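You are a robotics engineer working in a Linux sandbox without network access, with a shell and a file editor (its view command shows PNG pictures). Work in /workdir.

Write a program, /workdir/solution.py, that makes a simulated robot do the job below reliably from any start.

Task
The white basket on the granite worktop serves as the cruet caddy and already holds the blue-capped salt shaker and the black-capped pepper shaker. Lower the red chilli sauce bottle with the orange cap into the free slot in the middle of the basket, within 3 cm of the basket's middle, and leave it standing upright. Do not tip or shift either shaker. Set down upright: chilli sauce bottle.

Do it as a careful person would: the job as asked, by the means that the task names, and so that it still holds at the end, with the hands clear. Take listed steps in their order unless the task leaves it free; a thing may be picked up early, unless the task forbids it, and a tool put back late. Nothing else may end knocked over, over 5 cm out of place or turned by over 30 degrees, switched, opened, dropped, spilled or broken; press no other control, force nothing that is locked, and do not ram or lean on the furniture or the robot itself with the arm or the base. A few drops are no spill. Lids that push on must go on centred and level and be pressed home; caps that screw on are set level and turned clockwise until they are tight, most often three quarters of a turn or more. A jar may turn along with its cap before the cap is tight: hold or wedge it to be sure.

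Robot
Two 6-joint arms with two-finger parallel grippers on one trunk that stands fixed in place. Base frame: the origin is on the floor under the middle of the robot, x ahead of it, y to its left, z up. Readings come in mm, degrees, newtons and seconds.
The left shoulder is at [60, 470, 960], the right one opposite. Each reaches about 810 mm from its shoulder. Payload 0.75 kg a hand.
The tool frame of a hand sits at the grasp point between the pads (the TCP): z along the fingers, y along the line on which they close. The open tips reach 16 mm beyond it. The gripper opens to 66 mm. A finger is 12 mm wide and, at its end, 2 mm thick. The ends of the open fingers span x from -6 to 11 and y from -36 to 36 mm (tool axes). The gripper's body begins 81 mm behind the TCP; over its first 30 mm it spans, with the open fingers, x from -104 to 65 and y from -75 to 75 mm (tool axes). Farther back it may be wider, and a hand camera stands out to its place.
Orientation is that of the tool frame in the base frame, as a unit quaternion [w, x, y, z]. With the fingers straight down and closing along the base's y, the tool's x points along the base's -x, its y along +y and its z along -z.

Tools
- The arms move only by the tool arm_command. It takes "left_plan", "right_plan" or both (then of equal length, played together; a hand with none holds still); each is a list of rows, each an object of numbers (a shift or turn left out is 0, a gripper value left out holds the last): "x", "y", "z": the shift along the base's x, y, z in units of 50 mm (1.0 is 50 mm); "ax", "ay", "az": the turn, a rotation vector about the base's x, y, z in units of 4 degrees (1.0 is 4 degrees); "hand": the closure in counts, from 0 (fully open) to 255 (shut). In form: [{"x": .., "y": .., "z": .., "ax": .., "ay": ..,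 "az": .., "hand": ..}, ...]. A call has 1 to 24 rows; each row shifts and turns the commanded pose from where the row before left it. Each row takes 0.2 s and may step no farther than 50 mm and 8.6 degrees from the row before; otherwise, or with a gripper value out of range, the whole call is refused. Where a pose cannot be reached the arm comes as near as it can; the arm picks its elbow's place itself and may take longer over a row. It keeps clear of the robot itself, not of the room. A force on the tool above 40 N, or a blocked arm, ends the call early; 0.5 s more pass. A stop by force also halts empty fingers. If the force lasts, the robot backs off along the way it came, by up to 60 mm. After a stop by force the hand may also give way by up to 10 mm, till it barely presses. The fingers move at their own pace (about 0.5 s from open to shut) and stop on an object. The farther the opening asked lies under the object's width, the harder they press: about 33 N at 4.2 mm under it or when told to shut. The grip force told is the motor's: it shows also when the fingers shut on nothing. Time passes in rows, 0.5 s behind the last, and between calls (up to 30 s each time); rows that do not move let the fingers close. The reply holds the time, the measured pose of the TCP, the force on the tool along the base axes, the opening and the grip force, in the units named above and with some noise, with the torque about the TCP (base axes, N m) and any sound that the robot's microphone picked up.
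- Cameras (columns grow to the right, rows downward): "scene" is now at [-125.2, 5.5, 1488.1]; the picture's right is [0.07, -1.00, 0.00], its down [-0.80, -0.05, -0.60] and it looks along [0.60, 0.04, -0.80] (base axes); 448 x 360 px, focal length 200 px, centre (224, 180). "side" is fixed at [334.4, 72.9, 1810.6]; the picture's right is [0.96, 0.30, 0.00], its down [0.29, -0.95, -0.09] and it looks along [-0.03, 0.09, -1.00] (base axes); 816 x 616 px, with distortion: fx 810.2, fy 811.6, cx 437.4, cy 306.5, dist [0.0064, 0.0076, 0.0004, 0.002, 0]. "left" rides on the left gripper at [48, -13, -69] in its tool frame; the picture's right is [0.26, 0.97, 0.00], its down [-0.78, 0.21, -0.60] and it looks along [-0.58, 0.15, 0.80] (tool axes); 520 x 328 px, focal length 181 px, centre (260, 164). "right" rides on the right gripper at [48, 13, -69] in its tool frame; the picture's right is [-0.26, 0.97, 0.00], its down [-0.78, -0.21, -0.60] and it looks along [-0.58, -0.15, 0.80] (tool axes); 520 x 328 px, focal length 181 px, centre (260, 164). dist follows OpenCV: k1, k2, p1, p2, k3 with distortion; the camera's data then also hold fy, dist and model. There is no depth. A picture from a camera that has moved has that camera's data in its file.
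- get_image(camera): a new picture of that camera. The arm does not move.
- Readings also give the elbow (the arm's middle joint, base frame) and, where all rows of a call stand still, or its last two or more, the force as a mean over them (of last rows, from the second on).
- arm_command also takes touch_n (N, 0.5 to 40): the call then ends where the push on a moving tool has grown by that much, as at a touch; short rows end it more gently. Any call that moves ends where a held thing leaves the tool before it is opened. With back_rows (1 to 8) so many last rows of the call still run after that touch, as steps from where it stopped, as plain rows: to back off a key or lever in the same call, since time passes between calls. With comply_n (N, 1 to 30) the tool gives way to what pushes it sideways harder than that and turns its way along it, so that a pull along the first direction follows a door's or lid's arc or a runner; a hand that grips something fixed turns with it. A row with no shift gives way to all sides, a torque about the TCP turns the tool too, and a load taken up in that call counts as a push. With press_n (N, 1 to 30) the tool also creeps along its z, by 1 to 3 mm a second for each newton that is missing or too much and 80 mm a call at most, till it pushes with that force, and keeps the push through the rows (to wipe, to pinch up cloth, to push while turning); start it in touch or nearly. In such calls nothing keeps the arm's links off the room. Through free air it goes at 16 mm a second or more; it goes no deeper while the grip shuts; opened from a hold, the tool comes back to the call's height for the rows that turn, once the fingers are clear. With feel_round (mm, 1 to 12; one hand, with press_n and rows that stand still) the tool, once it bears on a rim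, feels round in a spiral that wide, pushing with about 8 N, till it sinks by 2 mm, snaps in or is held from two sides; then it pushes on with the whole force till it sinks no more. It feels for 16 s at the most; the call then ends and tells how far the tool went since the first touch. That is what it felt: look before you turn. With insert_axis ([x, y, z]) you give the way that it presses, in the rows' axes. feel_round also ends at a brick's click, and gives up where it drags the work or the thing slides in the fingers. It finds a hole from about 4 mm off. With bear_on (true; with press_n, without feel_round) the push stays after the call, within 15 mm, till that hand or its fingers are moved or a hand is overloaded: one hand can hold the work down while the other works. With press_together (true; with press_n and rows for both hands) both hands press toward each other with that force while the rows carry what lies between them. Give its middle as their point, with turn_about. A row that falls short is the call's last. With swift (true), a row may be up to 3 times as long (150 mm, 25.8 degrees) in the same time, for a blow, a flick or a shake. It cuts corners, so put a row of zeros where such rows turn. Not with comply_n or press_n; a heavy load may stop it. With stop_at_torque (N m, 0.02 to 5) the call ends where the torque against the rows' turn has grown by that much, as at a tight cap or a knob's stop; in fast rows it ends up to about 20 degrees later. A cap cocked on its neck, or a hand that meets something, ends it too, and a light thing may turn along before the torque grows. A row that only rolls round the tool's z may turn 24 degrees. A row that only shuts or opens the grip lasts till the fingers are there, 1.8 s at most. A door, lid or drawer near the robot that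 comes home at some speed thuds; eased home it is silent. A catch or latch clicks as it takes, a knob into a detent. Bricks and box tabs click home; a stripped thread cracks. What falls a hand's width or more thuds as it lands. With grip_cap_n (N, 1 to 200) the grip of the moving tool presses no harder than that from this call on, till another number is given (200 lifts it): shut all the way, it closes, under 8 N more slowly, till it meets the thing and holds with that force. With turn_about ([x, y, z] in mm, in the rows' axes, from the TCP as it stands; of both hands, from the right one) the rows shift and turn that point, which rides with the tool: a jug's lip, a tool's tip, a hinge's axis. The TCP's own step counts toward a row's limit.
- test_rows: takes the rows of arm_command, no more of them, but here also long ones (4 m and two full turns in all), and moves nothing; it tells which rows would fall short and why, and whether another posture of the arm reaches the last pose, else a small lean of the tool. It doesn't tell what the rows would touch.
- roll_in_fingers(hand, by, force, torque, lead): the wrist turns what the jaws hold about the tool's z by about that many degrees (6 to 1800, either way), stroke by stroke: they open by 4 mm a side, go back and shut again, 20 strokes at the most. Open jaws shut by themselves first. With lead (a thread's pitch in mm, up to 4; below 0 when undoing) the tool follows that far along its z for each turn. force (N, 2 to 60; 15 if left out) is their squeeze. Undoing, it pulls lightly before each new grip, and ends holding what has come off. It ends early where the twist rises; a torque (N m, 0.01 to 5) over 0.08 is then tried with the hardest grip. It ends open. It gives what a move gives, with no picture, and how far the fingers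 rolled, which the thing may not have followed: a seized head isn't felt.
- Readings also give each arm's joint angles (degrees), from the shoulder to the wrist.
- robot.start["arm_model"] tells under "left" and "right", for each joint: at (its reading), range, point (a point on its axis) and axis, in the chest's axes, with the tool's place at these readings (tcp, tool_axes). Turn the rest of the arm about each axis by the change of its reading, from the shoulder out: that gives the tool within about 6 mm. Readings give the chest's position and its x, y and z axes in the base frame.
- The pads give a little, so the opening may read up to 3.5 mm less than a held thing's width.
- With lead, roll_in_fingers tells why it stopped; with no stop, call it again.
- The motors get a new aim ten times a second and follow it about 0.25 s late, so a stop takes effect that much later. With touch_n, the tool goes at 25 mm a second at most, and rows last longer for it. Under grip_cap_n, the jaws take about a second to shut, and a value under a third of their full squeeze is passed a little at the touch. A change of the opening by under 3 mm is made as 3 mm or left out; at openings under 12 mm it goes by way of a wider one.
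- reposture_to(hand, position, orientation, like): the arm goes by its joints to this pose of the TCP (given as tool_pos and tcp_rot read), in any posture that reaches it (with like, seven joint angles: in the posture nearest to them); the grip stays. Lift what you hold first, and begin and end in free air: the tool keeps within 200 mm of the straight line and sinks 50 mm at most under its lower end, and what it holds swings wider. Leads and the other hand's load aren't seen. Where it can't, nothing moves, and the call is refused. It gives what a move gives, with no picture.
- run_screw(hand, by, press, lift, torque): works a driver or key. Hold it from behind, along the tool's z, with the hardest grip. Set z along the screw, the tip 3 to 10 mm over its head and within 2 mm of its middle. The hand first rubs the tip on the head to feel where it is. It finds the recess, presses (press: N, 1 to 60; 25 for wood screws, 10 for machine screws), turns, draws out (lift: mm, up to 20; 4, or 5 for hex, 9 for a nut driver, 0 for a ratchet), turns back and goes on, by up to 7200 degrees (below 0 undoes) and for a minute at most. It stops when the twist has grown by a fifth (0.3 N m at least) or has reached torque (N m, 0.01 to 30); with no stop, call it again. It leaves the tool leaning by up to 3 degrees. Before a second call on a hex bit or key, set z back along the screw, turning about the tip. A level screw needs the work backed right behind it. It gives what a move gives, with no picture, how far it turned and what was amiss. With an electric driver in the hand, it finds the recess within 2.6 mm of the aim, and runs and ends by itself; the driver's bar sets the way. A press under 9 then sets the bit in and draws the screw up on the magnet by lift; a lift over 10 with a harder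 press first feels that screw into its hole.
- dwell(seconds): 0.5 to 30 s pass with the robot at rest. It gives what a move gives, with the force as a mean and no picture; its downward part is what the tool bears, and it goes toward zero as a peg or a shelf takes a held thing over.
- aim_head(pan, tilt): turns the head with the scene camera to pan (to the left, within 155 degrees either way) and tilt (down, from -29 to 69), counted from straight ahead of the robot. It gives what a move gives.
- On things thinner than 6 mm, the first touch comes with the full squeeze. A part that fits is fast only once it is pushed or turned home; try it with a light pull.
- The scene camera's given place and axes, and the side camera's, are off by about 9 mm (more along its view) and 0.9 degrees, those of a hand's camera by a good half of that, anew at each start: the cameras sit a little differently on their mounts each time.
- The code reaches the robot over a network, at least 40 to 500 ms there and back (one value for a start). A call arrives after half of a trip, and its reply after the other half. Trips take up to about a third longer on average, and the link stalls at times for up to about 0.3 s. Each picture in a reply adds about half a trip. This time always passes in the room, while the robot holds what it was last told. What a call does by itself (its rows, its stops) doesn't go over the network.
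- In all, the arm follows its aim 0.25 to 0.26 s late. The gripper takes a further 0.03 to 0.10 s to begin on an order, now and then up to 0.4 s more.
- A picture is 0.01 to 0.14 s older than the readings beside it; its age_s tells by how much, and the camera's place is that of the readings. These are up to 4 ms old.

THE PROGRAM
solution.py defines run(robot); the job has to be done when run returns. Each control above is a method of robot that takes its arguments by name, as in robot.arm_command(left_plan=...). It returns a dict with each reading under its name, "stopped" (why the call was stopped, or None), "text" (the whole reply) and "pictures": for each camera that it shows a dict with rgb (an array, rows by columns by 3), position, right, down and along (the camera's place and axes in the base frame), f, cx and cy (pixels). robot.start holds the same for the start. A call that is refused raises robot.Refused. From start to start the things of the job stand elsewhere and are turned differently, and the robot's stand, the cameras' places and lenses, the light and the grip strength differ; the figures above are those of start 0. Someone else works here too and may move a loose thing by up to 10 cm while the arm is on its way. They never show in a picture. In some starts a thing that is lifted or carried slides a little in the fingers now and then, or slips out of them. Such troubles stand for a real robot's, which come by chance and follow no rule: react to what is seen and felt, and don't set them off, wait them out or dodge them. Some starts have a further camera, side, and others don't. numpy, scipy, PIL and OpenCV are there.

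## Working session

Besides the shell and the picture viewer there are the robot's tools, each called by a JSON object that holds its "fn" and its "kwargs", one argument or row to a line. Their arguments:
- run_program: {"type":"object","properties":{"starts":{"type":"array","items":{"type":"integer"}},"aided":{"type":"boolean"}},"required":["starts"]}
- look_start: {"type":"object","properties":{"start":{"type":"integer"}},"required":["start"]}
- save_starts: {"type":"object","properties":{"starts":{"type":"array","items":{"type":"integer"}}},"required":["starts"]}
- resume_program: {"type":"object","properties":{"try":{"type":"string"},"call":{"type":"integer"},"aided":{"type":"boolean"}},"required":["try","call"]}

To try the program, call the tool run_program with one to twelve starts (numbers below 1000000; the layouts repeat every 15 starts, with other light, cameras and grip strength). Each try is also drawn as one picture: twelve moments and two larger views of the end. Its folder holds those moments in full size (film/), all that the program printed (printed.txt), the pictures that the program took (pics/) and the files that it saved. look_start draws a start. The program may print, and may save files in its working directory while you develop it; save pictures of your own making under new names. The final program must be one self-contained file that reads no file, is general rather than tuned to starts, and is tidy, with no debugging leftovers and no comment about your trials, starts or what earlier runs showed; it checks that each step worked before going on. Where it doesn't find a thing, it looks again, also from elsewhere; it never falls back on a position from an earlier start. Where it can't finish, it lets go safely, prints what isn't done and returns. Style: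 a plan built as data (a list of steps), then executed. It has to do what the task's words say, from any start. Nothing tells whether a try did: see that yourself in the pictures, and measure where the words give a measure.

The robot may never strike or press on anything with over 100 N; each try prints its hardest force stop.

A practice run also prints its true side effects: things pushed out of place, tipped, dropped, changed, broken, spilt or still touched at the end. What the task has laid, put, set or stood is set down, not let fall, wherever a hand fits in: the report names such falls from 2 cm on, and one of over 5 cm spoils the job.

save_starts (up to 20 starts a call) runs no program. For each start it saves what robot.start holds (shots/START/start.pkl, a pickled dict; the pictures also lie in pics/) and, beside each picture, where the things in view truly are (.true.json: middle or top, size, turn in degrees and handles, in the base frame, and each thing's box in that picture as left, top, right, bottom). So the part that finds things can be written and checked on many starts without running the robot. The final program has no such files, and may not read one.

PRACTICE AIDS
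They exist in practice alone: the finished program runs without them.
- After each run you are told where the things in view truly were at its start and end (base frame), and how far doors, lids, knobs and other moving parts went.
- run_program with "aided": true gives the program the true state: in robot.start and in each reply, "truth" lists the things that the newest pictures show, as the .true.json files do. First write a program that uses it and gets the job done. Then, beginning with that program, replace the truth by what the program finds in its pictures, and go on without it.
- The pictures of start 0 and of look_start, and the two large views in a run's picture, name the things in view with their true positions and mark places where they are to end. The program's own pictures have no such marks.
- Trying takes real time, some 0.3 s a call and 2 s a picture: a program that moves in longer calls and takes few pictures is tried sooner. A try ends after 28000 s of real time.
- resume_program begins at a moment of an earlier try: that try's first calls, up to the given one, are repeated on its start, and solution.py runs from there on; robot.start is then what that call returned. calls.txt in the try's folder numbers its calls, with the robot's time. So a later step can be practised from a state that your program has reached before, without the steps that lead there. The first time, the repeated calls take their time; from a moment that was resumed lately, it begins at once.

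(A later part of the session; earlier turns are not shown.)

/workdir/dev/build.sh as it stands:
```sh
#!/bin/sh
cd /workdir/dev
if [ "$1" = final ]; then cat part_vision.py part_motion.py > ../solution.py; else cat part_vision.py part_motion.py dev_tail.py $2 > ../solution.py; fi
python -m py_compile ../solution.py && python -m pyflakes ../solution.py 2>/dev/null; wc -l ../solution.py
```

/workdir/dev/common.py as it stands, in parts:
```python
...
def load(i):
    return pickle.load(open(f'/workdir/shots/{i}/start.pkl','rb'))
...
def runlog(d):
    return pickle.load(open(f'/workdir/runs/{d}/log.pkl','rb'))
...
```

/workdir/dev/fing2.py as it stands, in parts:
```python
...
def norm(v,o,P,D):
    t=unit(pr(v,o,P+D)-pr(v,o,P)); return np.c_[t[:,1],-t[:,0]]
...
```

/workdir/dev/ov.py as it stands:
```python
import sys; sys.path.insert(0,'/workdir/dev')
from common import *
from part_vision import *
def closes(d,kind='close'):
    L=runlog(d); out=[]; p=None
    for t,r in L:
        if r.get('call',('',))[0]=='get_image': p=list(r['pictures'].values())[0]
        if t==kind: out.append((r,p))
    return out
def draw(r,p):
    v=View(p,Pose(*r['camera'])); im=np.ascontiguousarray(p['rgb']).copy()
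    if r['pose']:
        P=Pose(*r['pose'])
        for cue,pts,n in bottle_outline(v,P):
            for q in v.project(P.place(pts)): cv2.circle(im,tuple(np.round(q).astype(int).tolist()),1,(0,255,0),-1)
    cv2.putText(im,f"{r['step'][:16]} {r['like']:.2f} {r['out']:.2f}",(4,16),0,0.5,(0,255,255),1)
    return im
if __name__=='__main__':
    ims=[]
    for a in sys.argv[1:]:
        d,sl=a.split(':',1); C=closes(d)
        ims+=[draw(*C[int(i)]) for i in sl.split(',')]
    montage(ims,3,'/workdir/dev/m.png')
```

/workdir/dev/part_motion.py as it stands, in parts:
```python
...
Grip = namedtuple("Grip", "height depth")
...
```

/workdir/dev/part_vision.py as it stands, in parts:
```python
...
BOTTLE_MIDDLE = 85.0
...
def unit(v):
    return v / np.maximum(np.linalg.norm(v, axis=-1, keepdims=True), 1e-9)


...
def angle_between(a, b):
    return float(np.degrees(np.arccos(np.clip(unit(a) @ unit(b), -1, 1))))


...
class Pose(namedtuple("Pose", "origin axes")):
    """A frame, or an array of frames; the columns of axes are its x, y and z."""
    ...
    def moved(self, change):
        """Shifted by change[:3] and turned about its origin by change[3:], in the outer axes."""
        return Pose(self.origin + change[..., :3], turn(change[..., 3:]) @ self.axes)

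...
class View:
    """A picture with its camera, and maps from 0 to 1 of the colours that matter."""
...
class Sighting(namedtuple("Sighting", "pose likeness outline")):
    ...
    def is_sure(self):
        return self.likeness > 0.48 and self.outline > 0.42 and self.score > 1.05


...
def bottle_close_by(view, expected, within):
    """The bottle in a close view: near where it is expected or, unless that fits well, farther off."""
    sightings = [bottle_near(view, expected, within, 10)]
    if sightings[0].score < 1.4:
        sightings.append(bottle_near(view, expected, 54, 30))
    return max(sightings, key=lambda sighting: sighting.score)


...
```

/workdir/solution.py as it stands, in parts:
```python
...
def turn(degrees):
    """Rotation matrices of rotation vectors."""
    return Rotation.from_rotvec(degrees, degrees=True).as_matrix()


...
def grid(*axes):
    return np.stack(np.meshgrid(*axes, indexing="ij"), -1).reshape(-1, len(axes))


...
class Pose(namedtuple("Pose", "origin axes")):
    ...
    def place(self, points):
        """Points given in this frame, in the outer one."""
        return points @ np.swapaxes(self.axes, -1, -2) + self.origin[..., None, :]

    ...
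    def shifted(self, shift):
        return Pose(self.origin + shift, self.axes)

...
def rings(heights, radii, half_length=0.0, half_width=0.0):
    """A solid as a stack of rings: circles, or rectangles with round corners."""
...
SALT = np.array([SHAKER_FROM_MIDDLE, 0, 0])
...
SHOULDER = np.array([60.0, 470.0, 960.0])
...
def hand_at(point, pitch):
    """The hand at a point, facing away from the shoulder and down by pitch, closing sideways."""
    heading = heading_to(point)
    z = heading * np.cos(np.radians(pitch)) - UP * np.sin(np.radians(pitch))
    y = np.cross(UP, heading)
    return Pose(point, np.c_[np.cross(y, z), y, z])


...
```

View /workdir/runs/009_start3/film.png

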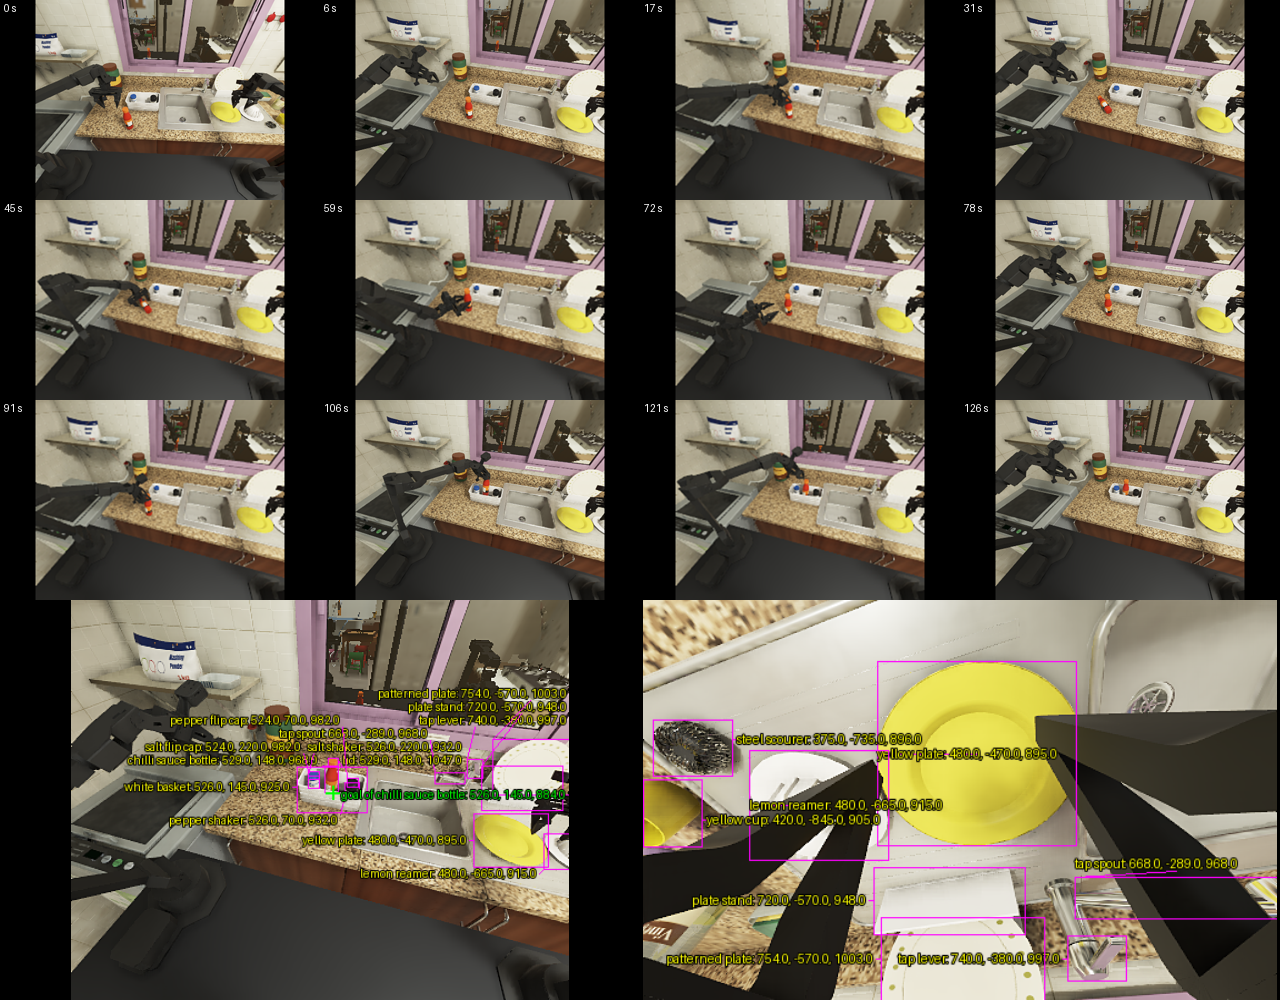

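```bash
cd /workdir/dev; python show2.py 009_start4 | sed -n 9,16p | cut -c1-140; cat > t_wrong.py <<'E'
from ov import *
import time
rng=np.random.default_rng(0)
np.set_printoptions(precision=2,suppress=True,linewidth=200)
res=[]
for d in ['009_start2','009_start3','009_start5','009_start7','009_start6']:
    C=closes(d)
    lo=[(r['step'][:9],round(r['like'],2),round(r['out'],2)) for r,p in C if r['like']+r['out']<1.2]
    print(d,lo[:6])
    for r,p in C[::3]:
        v=View(p,Pose(*r['camera'])); P=Pose(*r['pose'])
        ch=np.r_[unit(rng.normal(size=3))*rng.uniform(0,110),unit(rng.normal(size=3))*rng.uniform(0,90)]
        t0=time.time(); s=bottle_close_by(v,P.moved(ch),24)
        if s.pose is not None:
            e=np.linalg.norm(s.pose.origin-P.origin); a=angle_between(s.pose.z,P.z)
            if e>8 or a>6: res.append((s.score,s.likeness,s.outline,e,a,np.linalg.norm(ch[:3]),angle_between(P.moved(ch).z,P.z),time.time()-t0))
res=np.array(sorted(res)[::-1]); print(len(res)); print(res[:12])
E
python t_wrong.py
```

```text
clear the view ok  t  37 op 66 foot [397, 160, 880] lean 0 q567 [-7, 70, 6]
find the bottl ok  t  38 op 66 foot [455, 145, 880] lean 0 q567 [-7, 70, 6] r1.70 r1.67 r1.55 r1.25
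   grip 158.0 pitch [0.59, -0.49, -0.64] roll 0 basket [541, 195]
look at the bo ok  t  42 op 66 foot [466, 139, 880] lean 0 q567 [0, 41, -5] c1.62
come close to  ok  t  45 op 66 foot [463, 141, 880] lean 0 q567 [1, 39, -6] c1.58
put the finger ok  t  53 op 66 foot [461, 142, 880] lean 0 q567 [1, 30, -6] c1.57 c1.67 c1.65
grip it        ok  t  55 op 27 foot [462, 143, 881] lean 1 q567 [1, 30, -6] inh [3, 0, -9] c1.59
lift it        ok  t  58 op 27 foot [468, 142, 999] lean 2 q567 [0, 57, -5] inh [19, 0, 6] c1.72
009_start2 [('put the f', 0.6, np.float64(0.45)), ('grip it', 0.72, np.float64(0.33)), ('lift it', 0.6, np.float64(0.58)), ('lift it', 0.5, np.float64(0.56)), ('stand the', 0.51, np.float64(0.51)), ('stand the', 0.51, np.float64(0.48))]
009_start3 [('lift it', 0.52, np.float64(0.6)), ('stand the', 0.54, np.float64(0.63))]
009_start5 [('stand the', 0.55, np.float64(0.65))]
009_start7 [('lift it', 0.62, np.float64(0.55)), ('stand the', 0.59, np.float64(0.57)), ('stand the', 0.64, np.float64(0.52)), ('stand the', 0.65, np.float64(0.54)), ('stand the', 0.58, np.float64(0.59))]
009_start6 []
20
[[  1.29   0.74   0.55  13.02  10.64   5.72  29.74   0.58]
 [  1.18   0.63   0.55  17.04   7.33  21.35  23.26   0.55]
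 [  1.17   0.76   0.41  23.61  10.38  39.85  35.23   0.59]
 [  1.15   0.73   0.42   5.26  20.51 109.46  44.66   0.59]
 [  1.     0.65   0.34  15.45   5.28 105.87   5.57   0.3 ]
 [  0.96   0.58   0.38  32.57   9.57  37.17  15.75   0.71]
 [  0.89   0.63   0.26  33.96  27.28  46.5   42.94   0.41]
 [  0.84   0.54   0.3   73.49  89.31  15.28  75.2    0.74]
 [  0.8    0.51   0.29  20.37  54.96  55.4   63.77   0.63]
 [  0.77   0.43   0.34  63.17  45.79 107.61  57.06   0.34]
 [  0.73   0.33   0.4   49.3   52.6   13.5   55.59   0.57]
 [  0.66   0.43   0.22  17.77  58.44  96.81  79.79   0.36]]
```

```bash
cd /workdir/dev; python show2.py 009_start4 | sed -n 16,22p | cut -c1-140; python - <<'E'
from ov import *
C=closes('009_start4'); print([(i,r['step'][:8]) for i,(r,p) in enumerate(C)])
E
python ov.py 009_start4:9,10,11
```

```text
lift it        ok  t  58 op 27 foot [468, 142, 999] lean 2 q567 [0, 57, -5] inh [19, 0, 6] c1.72
carry it over  ok  t  61 op 27 foot [547, 193, 1013] lean 1 q567 [-1, 67, -2] inh [19, 0, 7] c1.67
line it up wit ok  t  63 op 27 foot [547, 193, 1014] lean 1 q567 [-1, 67, -2] inh [19, 0, 7] l1.67
lower it betwe ok  t  69 op 27 foot [546, 193, 932] lean 0 q567 [0, 48, -3] inh [19, 0, 7] c1.70 l1.56
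set it down    ok  t  79 op 27 foot [547, 192, 885] lean 2 q567 [1, 36, -4] inh [19, 0, 6] c1.69 c1.73 c1.71 c1.70
let go         ok  t  81 op 66 foot [547, 192, 885] lean 2 q567 [1, 36, -3]
withdraw the h ok  t  83 op 66 foot [547, 192, 885] lean 2 q567 [1, 44, -4]
[(0, 'look at '), (1, 'come clo'), (2, 'put the '), (3, 'put the '), (4, 'put the '), (5, 'grip it'), (6, 'look at '), (7, 'come clo'), (8, 'put the '), (9, 'put the '), (10, 'put the '), (11, 'grip it'), (12, 'lift it'), (13, 'carry it'), (14, 'lower it'), (15, 'set it d'), (16, 'set it d'), (17, 'set it d'), (18, 'set it d'), (19, 'check th')]
```

View /workdir/dev/m.png

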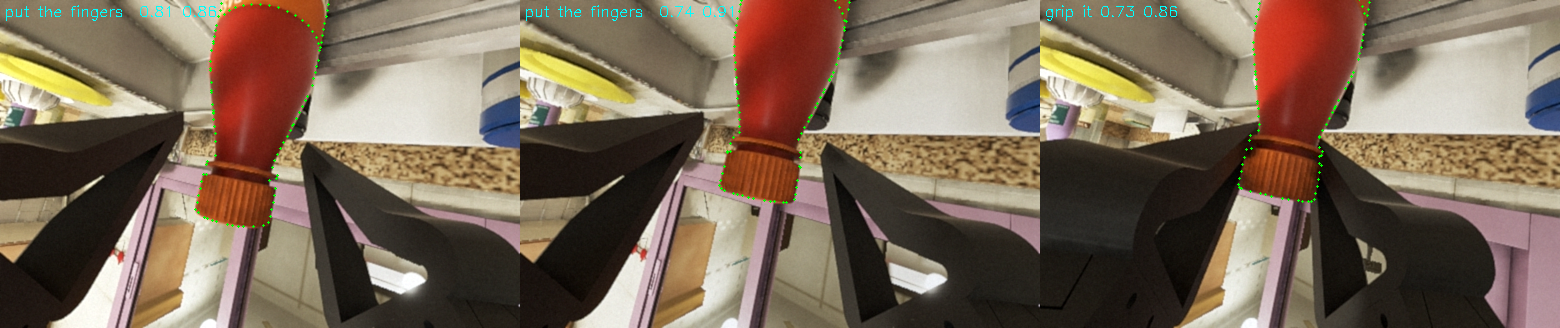

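```bash
cd /workdir/dev; python ov.py 009_start4:11,12,13; python - <<'E'
from ov import *
L=runlog('009_start4')
for t,r in L:
    if t=='lift it' and 'call' in r and r['call'][0]=='arm_command': print(r['text'][-300:], r['left_opening'], r['left_gripper_force'], r['left_tool_pos'])
E
```

```text
er_force: 0.1
right_joint angles: [0.0, -3.9, 0.0, 99.2, 0.0, 85.2, -0.2]
right_elbow: [99.1, -469.9, 1262.8]
left joints allow a turn about the tool's z of: [170.0, -180.0]
chest position: [0.0, 0.1, 960.1]
chest axes: [[1.0, 0.0, 0.0], [0.0, 1.0, 0.0], [0.0, 0.0, 1.0]]
head pan, tilt: [15.1, 44.9] 27.2 22.3 [469.0, 137.7, 1170.1]
```

View /workdir/dev/m.png

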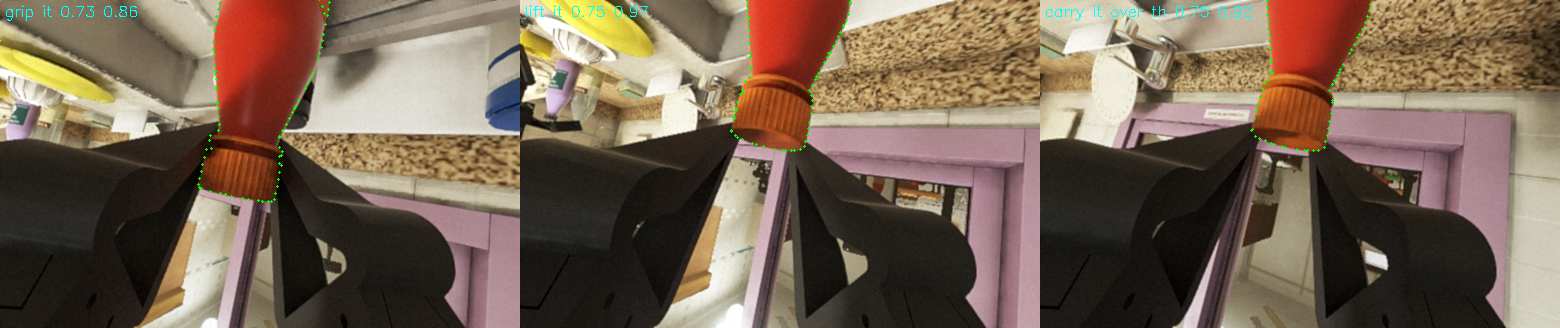

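```bash
cd /workdir/dev; cat > t_slide.py <<'E'
import sys; sys.path.insert(0,'/workdir/dev')
from common import *
from part_vision import *
for pat in sys.argv[1:]:
  for d in sorted(glob.glob('/workdir/runs/'+pat)):
    L=pickle.load(open(d+'/log.pkl','rb')); out=[]; last=None
    for t,r in L:
        if t=='state':
            ih=r['in_hand'] and Pose(*r['in_hand'])
            if r['step']=='grip it' and ih: last=ih; h=BOTTLE_MIDDLE-ih.origin@ih.z; out.append(f'[h{h:.0f} op{r["opening"]:.0f}')
            elif last and ih and r['opening']>10:
                s=(last.origin-ih.origin)@ih.z; a=angle_between(last.z,ih.z); last=ih
                if abs(s)>2 or a>3: out.append(f'{r["step"][:5]}:{s:.0f}mm/{a:.0f}deg op{r["opening"]:.0f}')
            elif last: out.append(f'DROP@{r["step"][:5]}]' if r['opening']<10 else ']'); last=None
    print(d.split('/')[-1],*out)
E
python t_slide.py '00[5689]*'
```

```text
005_start100 [h152 op32 ]
005_start101 [h153 op29 lift :3mm/1deg op27 ]
005_start102 [h155 op28 lift :-1mm/4deg op28 ] [h154 op28 ] [h154 op28 ] [h153 op29 ] [h151 op30 lift :3mm/1deg op27 ] [h154 op29 put t:0mm/3deg op29 ] [h150 op31 lift :3mm/1deg op27 ] [h149 op32 lift :6mm/2deg op26 ]
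005_start103 [h152 op31 lift :2mm/2deg op28 ] [h153 op29 ]
006_start104 [h153 op27 DROP@lift ] [h153 op29 DROP@lift ] [h153 op29 ]
006_start105 [h147 op32 DROP@lift ] [h151 op27 DROP@lift ]
006_start106 [h154 op28 ] [h154 op28 ] [h154 op29 lift :1mm/4deg op29 ] [h154 op28 ]
006_start107 [h150 op32 DROP@lift ] [h150 op29 carry:3mm/4deg op25 ]
006_start108 [h153 op29 lift :2mm/5deg op27 ]
006_start109 [h155 op28 ]
008_start0 [h156 op26 ] [h156 op26 DROP@lift ] [h156 op26 DROP@lift ] [h155 op26 ]
008_start1 [h154 op27 ]
008_start2 [h155 op27 ] [h95 op47
008_start3 [h151 op27 ]
009_start2 [h154 op28 ] [h94 op47 DROP@lift ] [h92 op47 lift :2mm/2deg op46 ] [h153 op26 ]
009_start3 [h154 op26 ] [h94 op46 ] [h154 op27 ]
009_start4 [h153 op27 ] [h154 op27 lift :23mm/1deg op27 set i:0mm/4deg op27 ]
009_start5 [h152 op28 ] [h96 op46 ] [h154 op27 set i:0mm/6deg op26 ]
009_start6 [h156 op26 ] [h154 op26 ]
009_start7 [h153 op27 ] [h96 op46 DROP@lift ] [h98 op46 ] [h152 op29 set i:-0mm/3deg op27 ]
```

```bash
cd /workdir/dev; cat > t_clear.py <<'E'
import sys; sys.path.insert(0,'/workdir')
from solution import *
F=np.vstack(np.linspace(grid([-6,2,11],[-36,36],[16]),grid([-36,-4,28],[-75,75],[-81]),25))
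CAM=grid([30,48,65],[-35,-13,10],[-55,-69]); BODY=grid(np.linspace(-104,65,8),np.linspace(-75,75,7),[-81,-111])
rim=rings([90],[24],94,34)[0]; caps=np.vstack([rings([104],[r])[0]+s*SALT for s in(-1,1) for r in(0,10,20)])
for r,y in((546,195),(563,145),(639,221),(462,195)):
  B=Pose(np.array([r,y,880.]),turn([0,0,90]))
  for h in(98,105,112,125):
    row=[]
    for p in(35,40,45,50):
        hand=hand_at(np.array([r,y,884.+h]),p); hand=hand.shifted(2*hand.z)
        d=lambda P,Q: np.linalg.norm(hand.place(P)[:,None]-B.place(Q)[None],axis=2).min()
        hov=hand_at(np.array([r,y,1012.+h]),p); w=np.linalg.norm(hov.origin-200*hov.z-SHOULDER)
        row.append(f"p{p}: fing {min(d(F,caps),d(F,rim)):.0f} cam {min(d(CAM,caps),d(CAM,rim)):.0f} body {min(d(BODY,caps),d(BODY,rim)):.0f} w{w:.0f}")
    print((r,y),h,' | '.join(row))
E
python t_clear.py
```

```text
(546, 195) 98 p35: fing 1 cam 5 body 6 w475 | p40: fing 2 cam 10 body 14 w492 | p45: fing 2 cam 11 body 22 w509 | p50: fing 2 cam 15 body 31 w526
(546, 195) 105 p35: fing 2 cam 8 body 12 w479 | p40: fing 3 cam 10 body 20 w496 | p45: fing 4 cam 14 body 29 w513 | p50: fing 6 cam 21 body 38 w530
(546, 195) 112 p35: fing 7 cam 8 body 18 w483 | p40: fing 9 cam 14 body 27 w500 | p45: fing 10 cam 20 body 36 w517 | p50: fing 11 cam 27 body 45 w534
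(546, 195) 125 p35: fing 19 cam 18 body 31 w491 | p40: fing 20 cam 25 body 40 w507 | p45: fing 21 cam 32 body 49 w525 | p50: fing 21 cam 39 body 58 w542
(563, 145) 98 p35: fing 1 cam 5 body 4 w509 | p40: fing 2 cam 7 body 13 w526 | p45: fing 1 cam 8 body 22 w542 | p50: fing 1 cam 13 body 31 w560
(563, 145) 105 p35: fing 1 cam 7 body 11 w513 | p40: fing 4 cam 7 body 20 w529 | p45: fing 5 cam 13 body 29 w546 | p50: fing 6 cam 19 body 38 w563
(563, 145) 112 p35: fing 8 cam 6 body 18 w517 | p40: fing 9 cam 12 body 27 w533 | p45: fing 11 cam 19 body 36 w550 | p50: fing 12 cam 26 body 45 w567
(563, 145) 125 p35: fing 20 cam 17 body 31 w524 | p40: fing 21 cam 24 body 40 w540 | p45: fing 22 cam 31 body 49 w557 | p50: fing 22 cam 39 body 58 w575
(639, 221) 98 p35: fing 4 cam 5 body 11 w536 | p40: fing 4 cam 10 body 16 w552 | p45: fing 2 cam 15 body 24 w569 | p50: fing 2 cam 19 body 32 w586
(639, 221) 105 p35: fing 2 cam 11 body 15 w540 | p40: fing 2 cam 14 body 22 w556 | p45: fing 4 cam 18 body 30 w573 | p50: fing 5 cam 24 body 39 w590
(639, 221) 112 p35: fing 7 cam 13 body 21 w543 | p40: fing 8 cam 17 body 29 w560 | p45: fing 9 cam 23 body 37 w576 | p50: fing 10 cam 29 body 45 w594
(639, 221) 125 p35: fing 18 cam 20 body 33 w550 | p40: fing 19 cam 27 body 41 w567 | p45: fing 19 cam 34 body 50 w583 | p50: fing 20 cam 41 body 58 w601
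(462, 195) 98 p35: fing 1 cam 6 body 4 w418 | p40: fing 3 cam 6 body 13 w435 | p45: fing 2 cam 6 body 22 w452 | p50: fing 2 cam 12 body 31 w470
(462, 195) 105 p35: fing 2 cam 5 body 11 w422 | p40: fing 4 cam 6 body 20 w439 | p45: fing 5 cam 12 body 29 w457 | p50: fing 7 cam 19 body 38 w474
(462, 195) 112 p35: fing 8 cam 5 body 18 w427 | p40: fing 10 cam 11 body 27 w444 | p45: fing 11 cam 18 body 36 w461 | p50: fing 12 cam 25 body 45 w479
(462, 195) 125 p35: fing 20 cam 17 body 31 w435 | p40: fing 21 cam 24 body 40 w453 | p45: fing 22 cam 31 body 49 w470 | p50: fing 23 cam 38 body 58 w487
```

```bash
cd /workdir/dev; sed -i 's/self.likeness > 0.48 and self.outline > 0.42 and self.score > 1.05/self.likeness > 0.45 and self.outline > 0.38 and self.score > 0.98/' part_vision.py; cat > x_low.py <<'E'

STANDING_GRIP = Grip(122.0, 2.0)
E
./build.sh dev x_low.py
```

```text
1102 ../solution.py
```

{"fn": "run_program", "kwargs": {
  "starts": [104,105,107,4,7,0]
}}

```text
start 104: the program ran to its end; ended at 133 s after 83 calls; force stops 0; side effects: none; picture: runs/010_start104/film.png
truly, at the start (base frame, mm): chilli sauce bottle middle [336.0, 210.0, 964.0], turned -83.0 degrees; white basket top [528.0, 145.0, 884.0], turned -90.0 degrees; salt shaker middle [528.0, 220.0, 932.0], turned -90.0 degrees; pepper shaker middle [528.0, 70.0, 932.0], turned -90.0 degrees; lid middle [336.0, 210.0, 1043.0], turned -83.0 degrees; pepper flip cap middle [526.0, 70.0, 982.0], turned to -0.0 degrees (shut 0.0, open 125.0); salt flip cap middle [526.0, 220.0, 982.0], turned to -0.0 degrees (shut 0.0, open 125.0); white basket middle [528.0, 145.0, 925.0], turned -90.0 degrees
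truly, at the end (base frame, mm): chilli sauce bottle middle [525.0, 147.0, 968.0], turned -65.0 degrees; white basket top [528.0, 145.0, 884.0], turned -90.0 degrees; salt shaker middle [528.0, 220.0, 932.0], turned -90.0 degrees; pepper shaker middle [528.0, 70.0, 932.0], turned -90.0 degrees; yellow plate middle [480.0, -470.0, 895.0], turned -90.0 degrees; lemon reamer middle [480.0, -665.0, 915.0], turned -90.0 degrees; salt flip cap middle [526.0, 220.0, 982.0], turned to -0.0 degrees (shut 0.0, open 125.0); lid middle [525.0, 147.0, 1047.0], turned -65.0 degrees; tap spout middle [668.0, -289.0, 968.0], turned to 0.0 degrees (shut -25.0, open 20.0); steel scourer middle [375.0, -735.0, 896.0], turned -90.0 degrees; tap lever middle [740.0, -380.0, 997.0], turned to -0.0 degrees (shut 0.0, open 28.0); white basket middle [528.0, 145.0, 925.0], turned -90.0 degrees; pepper flip cap middle [526.0, 70.0, 982.0], turned to -0.0 degrees (shut 0.0, open 125.0)
truly, parts that move: pepper flip cap turns from 0 (shut) to 125 (open) degrees: -0 at the start, -0 to -0 on the way, -0 at the end; salt flip cap turns from 0 (shut) to 125 (open) degrees: -0 at the start, -0 to -0 on the way, -0 at the end; tap spout turns from -25 (shut) to 20 (open) degrees: 0 at the start, 0 to 0 on the way, 0 at the end; tap lever turns from 0 (shut) to 28 (open) degrees: -0 at the start, -0 to -0 on the way, -0 at the end
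Couldn't lift it: stopped in row 7 (left hand): the held thing left the tool; the commanded pose is now the measured one.
Couldn't lift it: stopped in row 6 (left hand): the held thing left the tool; the commanded pose is now the measured one.
The bottle stands upright between the shakers, 3 mm from the basket's middle.

start 105: the program ran to its end; ended at 95 s after 76 calls; force stops 1, the hardest at 40 N; side effects: none; picture: runs/010_start105/film.png
truly, at the start (base frame, mm): chilli sauce bottle middle [303.0, 102.0, 964.0], turned 86.0 degrees; white basket top [546.0, 195.0, 884.0], turned -90.0 degrees; salt shaker middle [546.0, 270.0, 932.0], turned -90.0 degrees; pepper shaker middle [546.0, 120.0, 932.0], turned -90.0 degrees; yellow plate middle [480.0, -420.0, 895.0], turned -90.0 degrees; lemon reamer middle [480.0, -615.0, 915.0], turned -90.0 degrees; steel scourer middle [375.0, -685.0, 896.0], turned -90.0 degrees; lid middle [303.0, 102.0, 1043.0], turned 86.0 degrees; salt flip cap middle [544.0, 270.0, 982.0], turned to -0.0 degrees (shut 0.0, open 125.0); yellow cup middle [420.0, -795.0, 905.0], turned -90.0 degrees; plate stand middle [720.0, -520.0, 948.0], turned -90.0 degrees; patterned plate middle [754.0, -520.0, 1003.0], turned -90.0 degrees; tap spout middle [668.0, -239.0, 968.0], turned to 0.0 degrees (shut -25.0, open 20.0); pepper flip cap middle [544.0, 120.0, 982.0], turned to -0.0 degrees (shut 0.0, open 125.0); tap lever middle [740.0, -330.0, 997.0], turned to -0.0 degrees (shut 0.0, open 28.0); white basket middle [546.0, 195.0, 925.0], turned -90.0 degrees
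truly, at the end (base frame, mm): chilli sauce bottle middle [543.0, 194.0, 968.0], turned 115.0 degrees; white basket top [546.0, 195.0, 884.0], turned -90.0 degrees; salt shaker middle [546.0, 270.0, 932.0], turned -90.0 degrees; pepper shaker middle [546.0, 120.0, 932.0], turned -90.0 degrees; yellow plate middle [480.0, -420.0, 895.0], turned -90.0 degrees; lemon reamer middle [480.0, -615.0, 915.0], turned -90.0 degrees; steel scourer middle [375.0, -685.0, 896.0], turned -90.0 degrees; salt flip cap middle [544.0, 270.0, 982.0], turned to -0.0 degrees (shut 0.0, open 125.0); lid middle [543.0, 194.0, 1047.0], turned 115.0 degrees; yellow cup middle [420.0, -795.0, 905.0], turned -90.0 degrees; plate stand middle [720.0, -520.0, 948.0], turned -90.0 degrees; patterned plate middle [754.0, -520.0, 1003.0], turned -90.0 degrees; tap spout middle [668.0, -239.0, 968.0], turned to 0.0 degrees (shut -25.0, open 20.0); tap lever middle [740.0, -330.0, 997.0], turned to -0.0 degrees (shut 0.0, open 28.0); white basket middle [546.0, 195.0, 925.0], turned -90.0 degrees; pepper flip cap middle [544.0, 120.0, 982.0], turned to -0.0 degrees (shut 0.0, open 125.0)
truly, parts that move: salt flip cap turns from 0 (shut) to 125 (open) degrees: -0 at the start, -0 to -0 on the way, -0 at the end; tap spout turns from -25 (shut) to 20 (open) degrees: 0 at the start, 0 to 0 on the way, 0 at the end; pepper flip cap turns from 0 (shut) to 125 (open) degrees: -0 at the start, -0 to -0 on the way, -0 at the end; tap lever turns from 0 (shut) to 28 (open) degrees: -0 at the start, -0 to -0 on the way, -0 at the end
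Couldn't lift it: stopped in row 8 (left hand): the held thing left the tool; the commanded pose is now the measured one.
The bottle stands upright between the shakers, 3 mm from the basket's middle.

start 107: the program ran to its end; ended at 75 s after 58 calls; force stops 0; side effects: none; picture: runs/010_start107/film.png
truly, at the start (base frame, mm): chilli sauce bottle middle [292.0, 188.0, 964.0], turned -12.0 degrees; white basket top [462.0, 195.0, 884.0], turned -90.0 degrees; salt shaker middle [462.0, 270.0, 932.0], turned -90.0 degrees; pepper shaker middle [462.0, 120.0, 932.0], turned -90.0 degrees; yellow plate middle [480.0, -420.0, 895.0], turned -90.0 degrees; lemon reamer middle [480.0, -615.0, 915.0], turned -90.0 degrees; steel scourer middle [375.0, -685.0, 896.0], turned -90.0 degrees; lid middle [292.0, 188.0, 1043.0], turned -12.0 degrees; salt flip cap middle [460.0, 270.0, 982.0], turned to -0.0 degrees (shut 0.0, open 125.0); white basket middle [462.0, 195.0, 925.0], turned -90.0 degrees; yellow cup middle [420.0, -795.0, 905.0], turned -90.0 degrees; plate stand middle [720.0, -520.0, 948.0], turned -90.0 degrees; patterned plate middle [754.0, -520.0, 1003.0], turned -90.0 degrees; tap spout middle [668.0, -239.0, 968.0], turned to 0.0 degrees (shut -25.0, open 20.0); tap lever middle [740.0, -330.0, 997.0], turned to -0.0 degrees (shut 0.0, open 28.0); pepper flip cap middle [460.0, 120.0, 982.0], turned to -0.0 degrees (shut 0.0, open 125.0)
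truly, at the end (base frame, mm): chilli sauce bottle middle [463.0, 193.0, 968.0], turned 1.0 degrees; white basket top [462.0, 195.0, 884.0], turned -90.0 degrees; salt shaker middle [462.0, 270.0, 932.0], turned -90.0 degrees; pepper shaker middle [462.0, 120.0, 932.0], turned -90.0 degrees; yellow plate middle [480.0, -420.0, 895.0], turned -90.0 degrees; lemon reamer middle [480.0, -615.0, 915.0], turned -90.0 degrees; steel scourer middle [375.0, -685.0, 896.0], turned -90.0 degrees; salt flip cap middle [460.0, 270.0, 982.0], turned to -0.0 degrees (shut 0.0, open 125.0); lid middle [463.0, 193.0, 1047.0], turned 1.0 degrees; yellow cup middle [420.0, -795.0, 905.0], turned -90.0 degrees; plate stand middle [720.0, -520.0, 948.0], turned -90.0 degrees; patterned plate middle [754.0, -520.0, 1003.0], turned -90.0 degrees; tap spout middle [668.0, -239.0, 968.0], turned to 0.0 degrees (shut -25.0, open 20.0); tap lever middle [740.0, -330.0, 997.0], turned to -0.0 degrees (shut 0.0, open 28.0); white basket middle [462.0, 195.0, 925.0], turned -90.0 degrees; pepper flip cap middle [460.0, 120.0, 982.0], turned to -0.0 degrees (shut 0.0, open 125.0)
truly, parts that move: salt flip cap turns from 0 (shut) to 125 (open) degrees: -0 at the start, -0 to -0 on the way, -0 at the end; tap spout turns from -25 (shut) to 20 (open) degrees: 0 at the start, 0 to 0 on the way, 0 at the end; tap lever turns from 0 (shut) to 28 (open) degrees: -0 at the start, -0 to -0 on the way, -0 at the end; pepper flip cap turns from 0 (shut) to 125 (open) degrees: -0 at the start, -0 to -0 on the way, -0 at the end
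Couldn't lift it: stopped in row 7 (left hand): the held thing left the tool; the commanded pose is now the measured one.
The bottle stands upright between the shakers, 2 mm from the basket's middle.

start 4: the program ran to its end; ended at 74 s after 53 calls; force stops 0; side effects: none; picture: runs/010_start4/film.png
truly, at the start (base frame, mm): chilli sauce bottle middle [393.0, 163.0, 964.0], turned -71.0 degrees; white basket top [541.0, 195.0, 884.0], turned -90.0 degrees; salt shaker middle [541.0, 270.0, 932.0], turned -90.0 degrees; pepper shaker middle [541.0, 120.0, 932.0], turned -90.0 degrees; lid middle [393.0, 163.0, 1043.0], turned -71.0 degrees; yellow plate middle [480.0, -420.0, 895.0], turned -90.0 degrees; lemon reamer middle [480.0, -615.0, 915.0], turned -90.0 degrees; steel scourer middle [375.0, -685.0, 896.0], turned -90.0 degrees; salt flip cap middle [539.0, 270.0, 982.0], turned to -0.0 degrees (shut 0.0, open 125.0); pepper flip cap middle [539.0, 120.0, 982.0], turned to -0.0 degrees (shut 0.0, open 125.0); white basket middle [541.0, 195.0, 925.0], turned -90.0 degrees; yellow cup middle [420.0, -795.0, 905.0], turned -90.0 degrees; plate stand middle [720.0, -520.0, 948.0], turned -90.0 degrees; patterned plate middle [754.0, -520.0, 1003.0], turned -90.0 degrees; tap spout middle [668.0, -239.0, 968.0], turned to 0.0 degrees (shut -25.0, open 20.0); tap lever middle [740.0, -330.0, 997.0], turned to -0.0 degrees (shut 0.0, open 28.0)
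truly, at the end (base frame, mm): chilli sauce bottle middle [539.0, 197.0, 968.0], turned -60.0 degrees; white basket top [541.0, 195.0, 884.0], turned -90.0 degrees; salt shaker middle [541.0, 270.0, 932.0], turned -90.0 degrees; pepper shaker middle [541.0, 120.0, 932.0], turned -90.0 degrees; yellow plate middle [480.0, -420.0, 895.0], turned -90.0 degrees; lemon reamer middle [480.0, -615.0, 915.0], turned -90.0 degrees; steel scourer middle [375.0, -685.0, 896.0], turned -90.0 degrees; salt flip cap middle [539.0, 270.0, 982.0], turned to -0.0 degrees (shut 0.0, open 125.0); lid middle [539.0, 197.0, 1047.0], turned -60.0 degrees; yellow cup middle [420.0, -795.0, 905.0], turned -90.0 degrees; plate stand middle [720.0, -520.0, 948.0], turned -90.0 degrees; patterned plate middle [754.0, -520.0, 1003.0], turned -90.0 degrees; tap spout middle [668.0, -239.0, 968.0], turned to 0.0 degrees (shut -25.0, open 20.0); tap lever middle [740.0, -330.0, 997.0], turned to -0.0 degrees (shut 0.0, open 28.0); white basket middle [541.0, 195.0, 925.0], turned -90.0 degrees; pepper flip cap middle [539.0, 120.0, 982.0], turned to -0.0 degrees (shut 0.0, open 125.0)
truly, parts that move: salt flip cap turns from 0 (shut) to 125 (open) degrees: -0 at the start, -0 to -0 on the way, -0 at the end; pepper flip cap turns from 0 (shut) to 125 (open) degrees: -0 at the start, -0 to -0 on the way, -0 at the end; tap spout turns from -25 (shut) to 20 (open) degrees: 0 at the start, 0 to 0 on the way, 0 at the end; tap lever turns from 0 (shut) to 28 (open) degrees: -0 at the start, -0 to -0 on the way, -0 at the end
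Couldn't lift it: stopped in row 9 (left hand): the held thing left the tool; the commanded pose is now the measured one.
The bottle stands upright between the shakers, 3 mm from the basket's middle.

start 7: the program ran to its end; ended at 56 s after 43 calls; force stops 0; side effects: none; picture: runs/010_start7/film.png
truly, at the start (base frame, mm): chilli sauce bottle middle [346.0, 204.0, 964.0], turned 168.0 degrees; white basket top [505.0, 145.0, 884.0], turned -90.0 degrees; salt shaker middle [505.0, 220.0, 932.0], turned -90.0 degrees; pepper shaker middle [505.0, 70.0, 932.0], turned -90.0 degrees; lid middle [346.0, 204.0, 1043.0], turned 168.0 degrees; salt flip cap middle [503.0, 220.0, 982.0], turned to -0.0 degrees (shut 0.0, open 125.0); pepper flip cap middle [503.0, 70.0, 982.0], turned to -0.0 degrees (shut 0.0, open 125.0); white basket middle [505.0, 145.0, 925.0], turned -90.0 degrees
truly, at the end (base frame, mm): chilli sauce bottle middle [510.0, 149.0, 968.0], turned 176.0 degrees; white basket top [505.0, 145.0, 884.0], turned -90.0 degrees; salt shaker middle [505.0, 220.0, 932.0], turned -90.0 degrees; pepper shaker middle [505.0, 70.0, 932.0], turned -90.0 degrees; yellow plate middle [480.0, -470.0, 895.0], turned -90.0 degrees; salt flip cap middle [503.0, 220.0, 982.0], turned to -0.0 degrees (shut 0.0, open 125.0); lid middle [510.0, 149.0, 1047.0], turned 176.0 degrees; lemon reamer middle [480.0, -665.0, 915.0], turned -90.0 degrees; tap spout middle [668.0, -289.0, 968.0], turned to 0.0 degrees (shut -25.0, open 20.0); steel scourer middle [375.0, -735.0, 896.0], turned -90.0 degrees; tap lever middle [740.0, -380.0, 997.0], turned to -0.0 degrees (shut 0.0, open 28.0); white basket middle [505.0, 145.0, 925.0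], turned -90.0 degrees; pepper flip cap middle [503.0, 70.0, 982.0], turned to -0.0 degrees (shut 0.0, open 125.0)
truly, parts that move: salt flip cap turns from 0 (shut) to 125 (open) degrees: -0 at the start, -0 to -0 on the way, -0 at the end; pepper flip cap turns from 0 (shut) to 125 (open) degrees: -0 at the start, -0 to -0 on the way, -0 at the end; tap spout turns from -25 (shut) to 20 (open) degrees: 0 at the start, 0 to 0 on the way, 0 at the end; tap lever turns from 0 (shut) to 28 (open) degrees: -0 at the start, -0 to -0 on the way, -0 at the end
The bottle stands upright between the shakers, 1 mm from the basket's middle.

start 0: the program ran to its end; ended at 138 s after 127 calls; force stops 0; side effects: chilli sauce bottle tipped; chilli sauce bottle was dropped, not set down; picture: runs/010_start0/film.png
truly, at the start (base frame, mm): chilli sauce bottle middle [303.0, 102.0, 964.0], turned 86.0 degrees; white basket top [546.0, 195.0, 884.0], turned -90.0 degrees; salt shaker middle [546.0, 270.0, 932.0], turned -90.0 degrees; pepper shaker middle [546.0, 120.0, 932.0], turned -90.0 degrees; lid middle [303.0, 102.0, 1043.0], turned 86.0 degrees; salt flip cap middle [544.0, 270.0, 982.0], turned to -0.0 degrees (shut 0.0, open 125.0); pepper flip cap middle [544.0, 120.0, 982.0], turned to -0.0 degrees (shut 0.0, open 125.0); white basket middle [546.0, 195.0, 925.0], turned -90.0 degrees
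truly, at the end (base frame, mm): white basket top [546.0, 195.0, 884.0], turned -90.0 degrees; salt shaker middle [546.0, 270.0, 932.0], turned -90.0 degrees; pepper shaker middle [546.0, 120.0, 932.0], turned -90.0 degrees; yellow plate middle [480.0, -420.0, 895.0], turned -90.0 degrees; lemon reamer middle [480.0, -615.0, 915.0], turned -90.0 degrees; salt flip cap middle [544.0, 270.0, 982.0], turned to -0.0 degrees (shut 0.0, open 125.0); steel scourer middle [375.0, -685.0, 896.0], turned -90.0 degrees; tap spout middle [668.0, -239.0, 968.0], turned to 0.0 degrees (shut -25.0, open 20.0); white basket middle [546.0, 195.0, 925.0], turned -90.0 degrees; pepper flip cap middle [544.0, 120.0, 982.0], turned to -0.0 degrees (shut 0.0, open 125.0); tap lever middle [740.0, -330.0, 997.0], turned to -0.0 degrees (shut 0.0, open 28.0); yellow cup middle [420.0, -795.0, 905.0], turned -90.0 degrees; patterned plate middle [753.0, -520.0, 1003.0], turned -90.0 degrees; plate stand middle [720.0, -520.0, 948.0], turned -90.0 degrees
truly, parts that move: salt flip cap turns from 0 (shut) to 125 (open) degrees: -0 at the start, -0 to -0 on the way, -0 at the end; pepper flip cap turns from 0 (shut) to 125 (open) degrees: -0 at the start, -0 to -0 on the way, -0 at the end; tap spout turns from -25 (shut) to 20 (open) degrees: 0 at the start, 0 to 0 on the way, 0 at the end; tap lever turns from 0 (shut) to 28 (open) degrees: -0 at the start, -0 to -0 on the way, -0 at the end
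Couldn't lift it: stopped in row 8 (left hand): the held thing left the tool; the commanded pose is now the measured one.
Couldn't find the bottle and the basket: the bottle and the basket with its shakers aren't both to be seen.
Couldn't find the bottle and the basket: the bottle and the basket with its shakers aren't both to be seen.
Couldn't find the bottle and the basket: the bottle and the basket with its shakers aren't both to be seen.
Couldn't find the bottle and the basket: the bottle and the basket with its shakers aren't both to be seen.
Couldn't find the bottle and the basket: the bottle and the basket with its shakers aren't both to be seen.
Couldn't find the bottle and the basket: the bottle and the basket with its shakers aren't both to be seen.
Couldn't find the bottle and the basket: the bottle and the basket with its shakers aren't both to be seen.
Couldn't find the bottle and the basket: the bottle and the basket with its shakers aren't both to be seen.
Couldn't find the bottle and the basket: the bottle and the basket with its shakers aren't both to be seen.
Not done: the bottle isn't known to stand upright in the middle of the basket.
```

```bash
cd /workdir; ls; ls dev; cat dev/build.sh; wc -l dev/part_*.py
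```

```text
__pycache__
dev
pics
runs
shots
solution.py
start0
build.sh
bundle.py
camoff.pkl
common.py
dev_tail.py
fing.py
fing2.py
m.png
m_crop.png
m_left.png
m_scene.png
m_side.png
old_motion_006.py
ov.py
part_motion.py
part_vision.py
prof.py
show.py
show2.py
t_align.py
t_bask.py
t_clear.py
t_fin.py
t_force.py
t_hand.out
t_hand.py
t_l2.py
t_lean.py
t_ov.py
t_scene.py
t_slide.py
t_view.py
t_wrong.py
vis0.py
x_low.py
x_reach.py
x_topple.py
#!/bin/sh
cd /workdir/dev
if [ "$1" = final ]; then cat part_vision.py part_motion.py > ../solution.py; else cat part_vision.py part_motion.py dev_tail.py $2 > ../solution.py; fi
python -m py_compile ../solution.py && python -m pyflakes ../solution.py 2>/dev/null; wc -l ../solution.py
  577 dev/part_motion.py
  483 dev/part_vision.py
 1060 total
```

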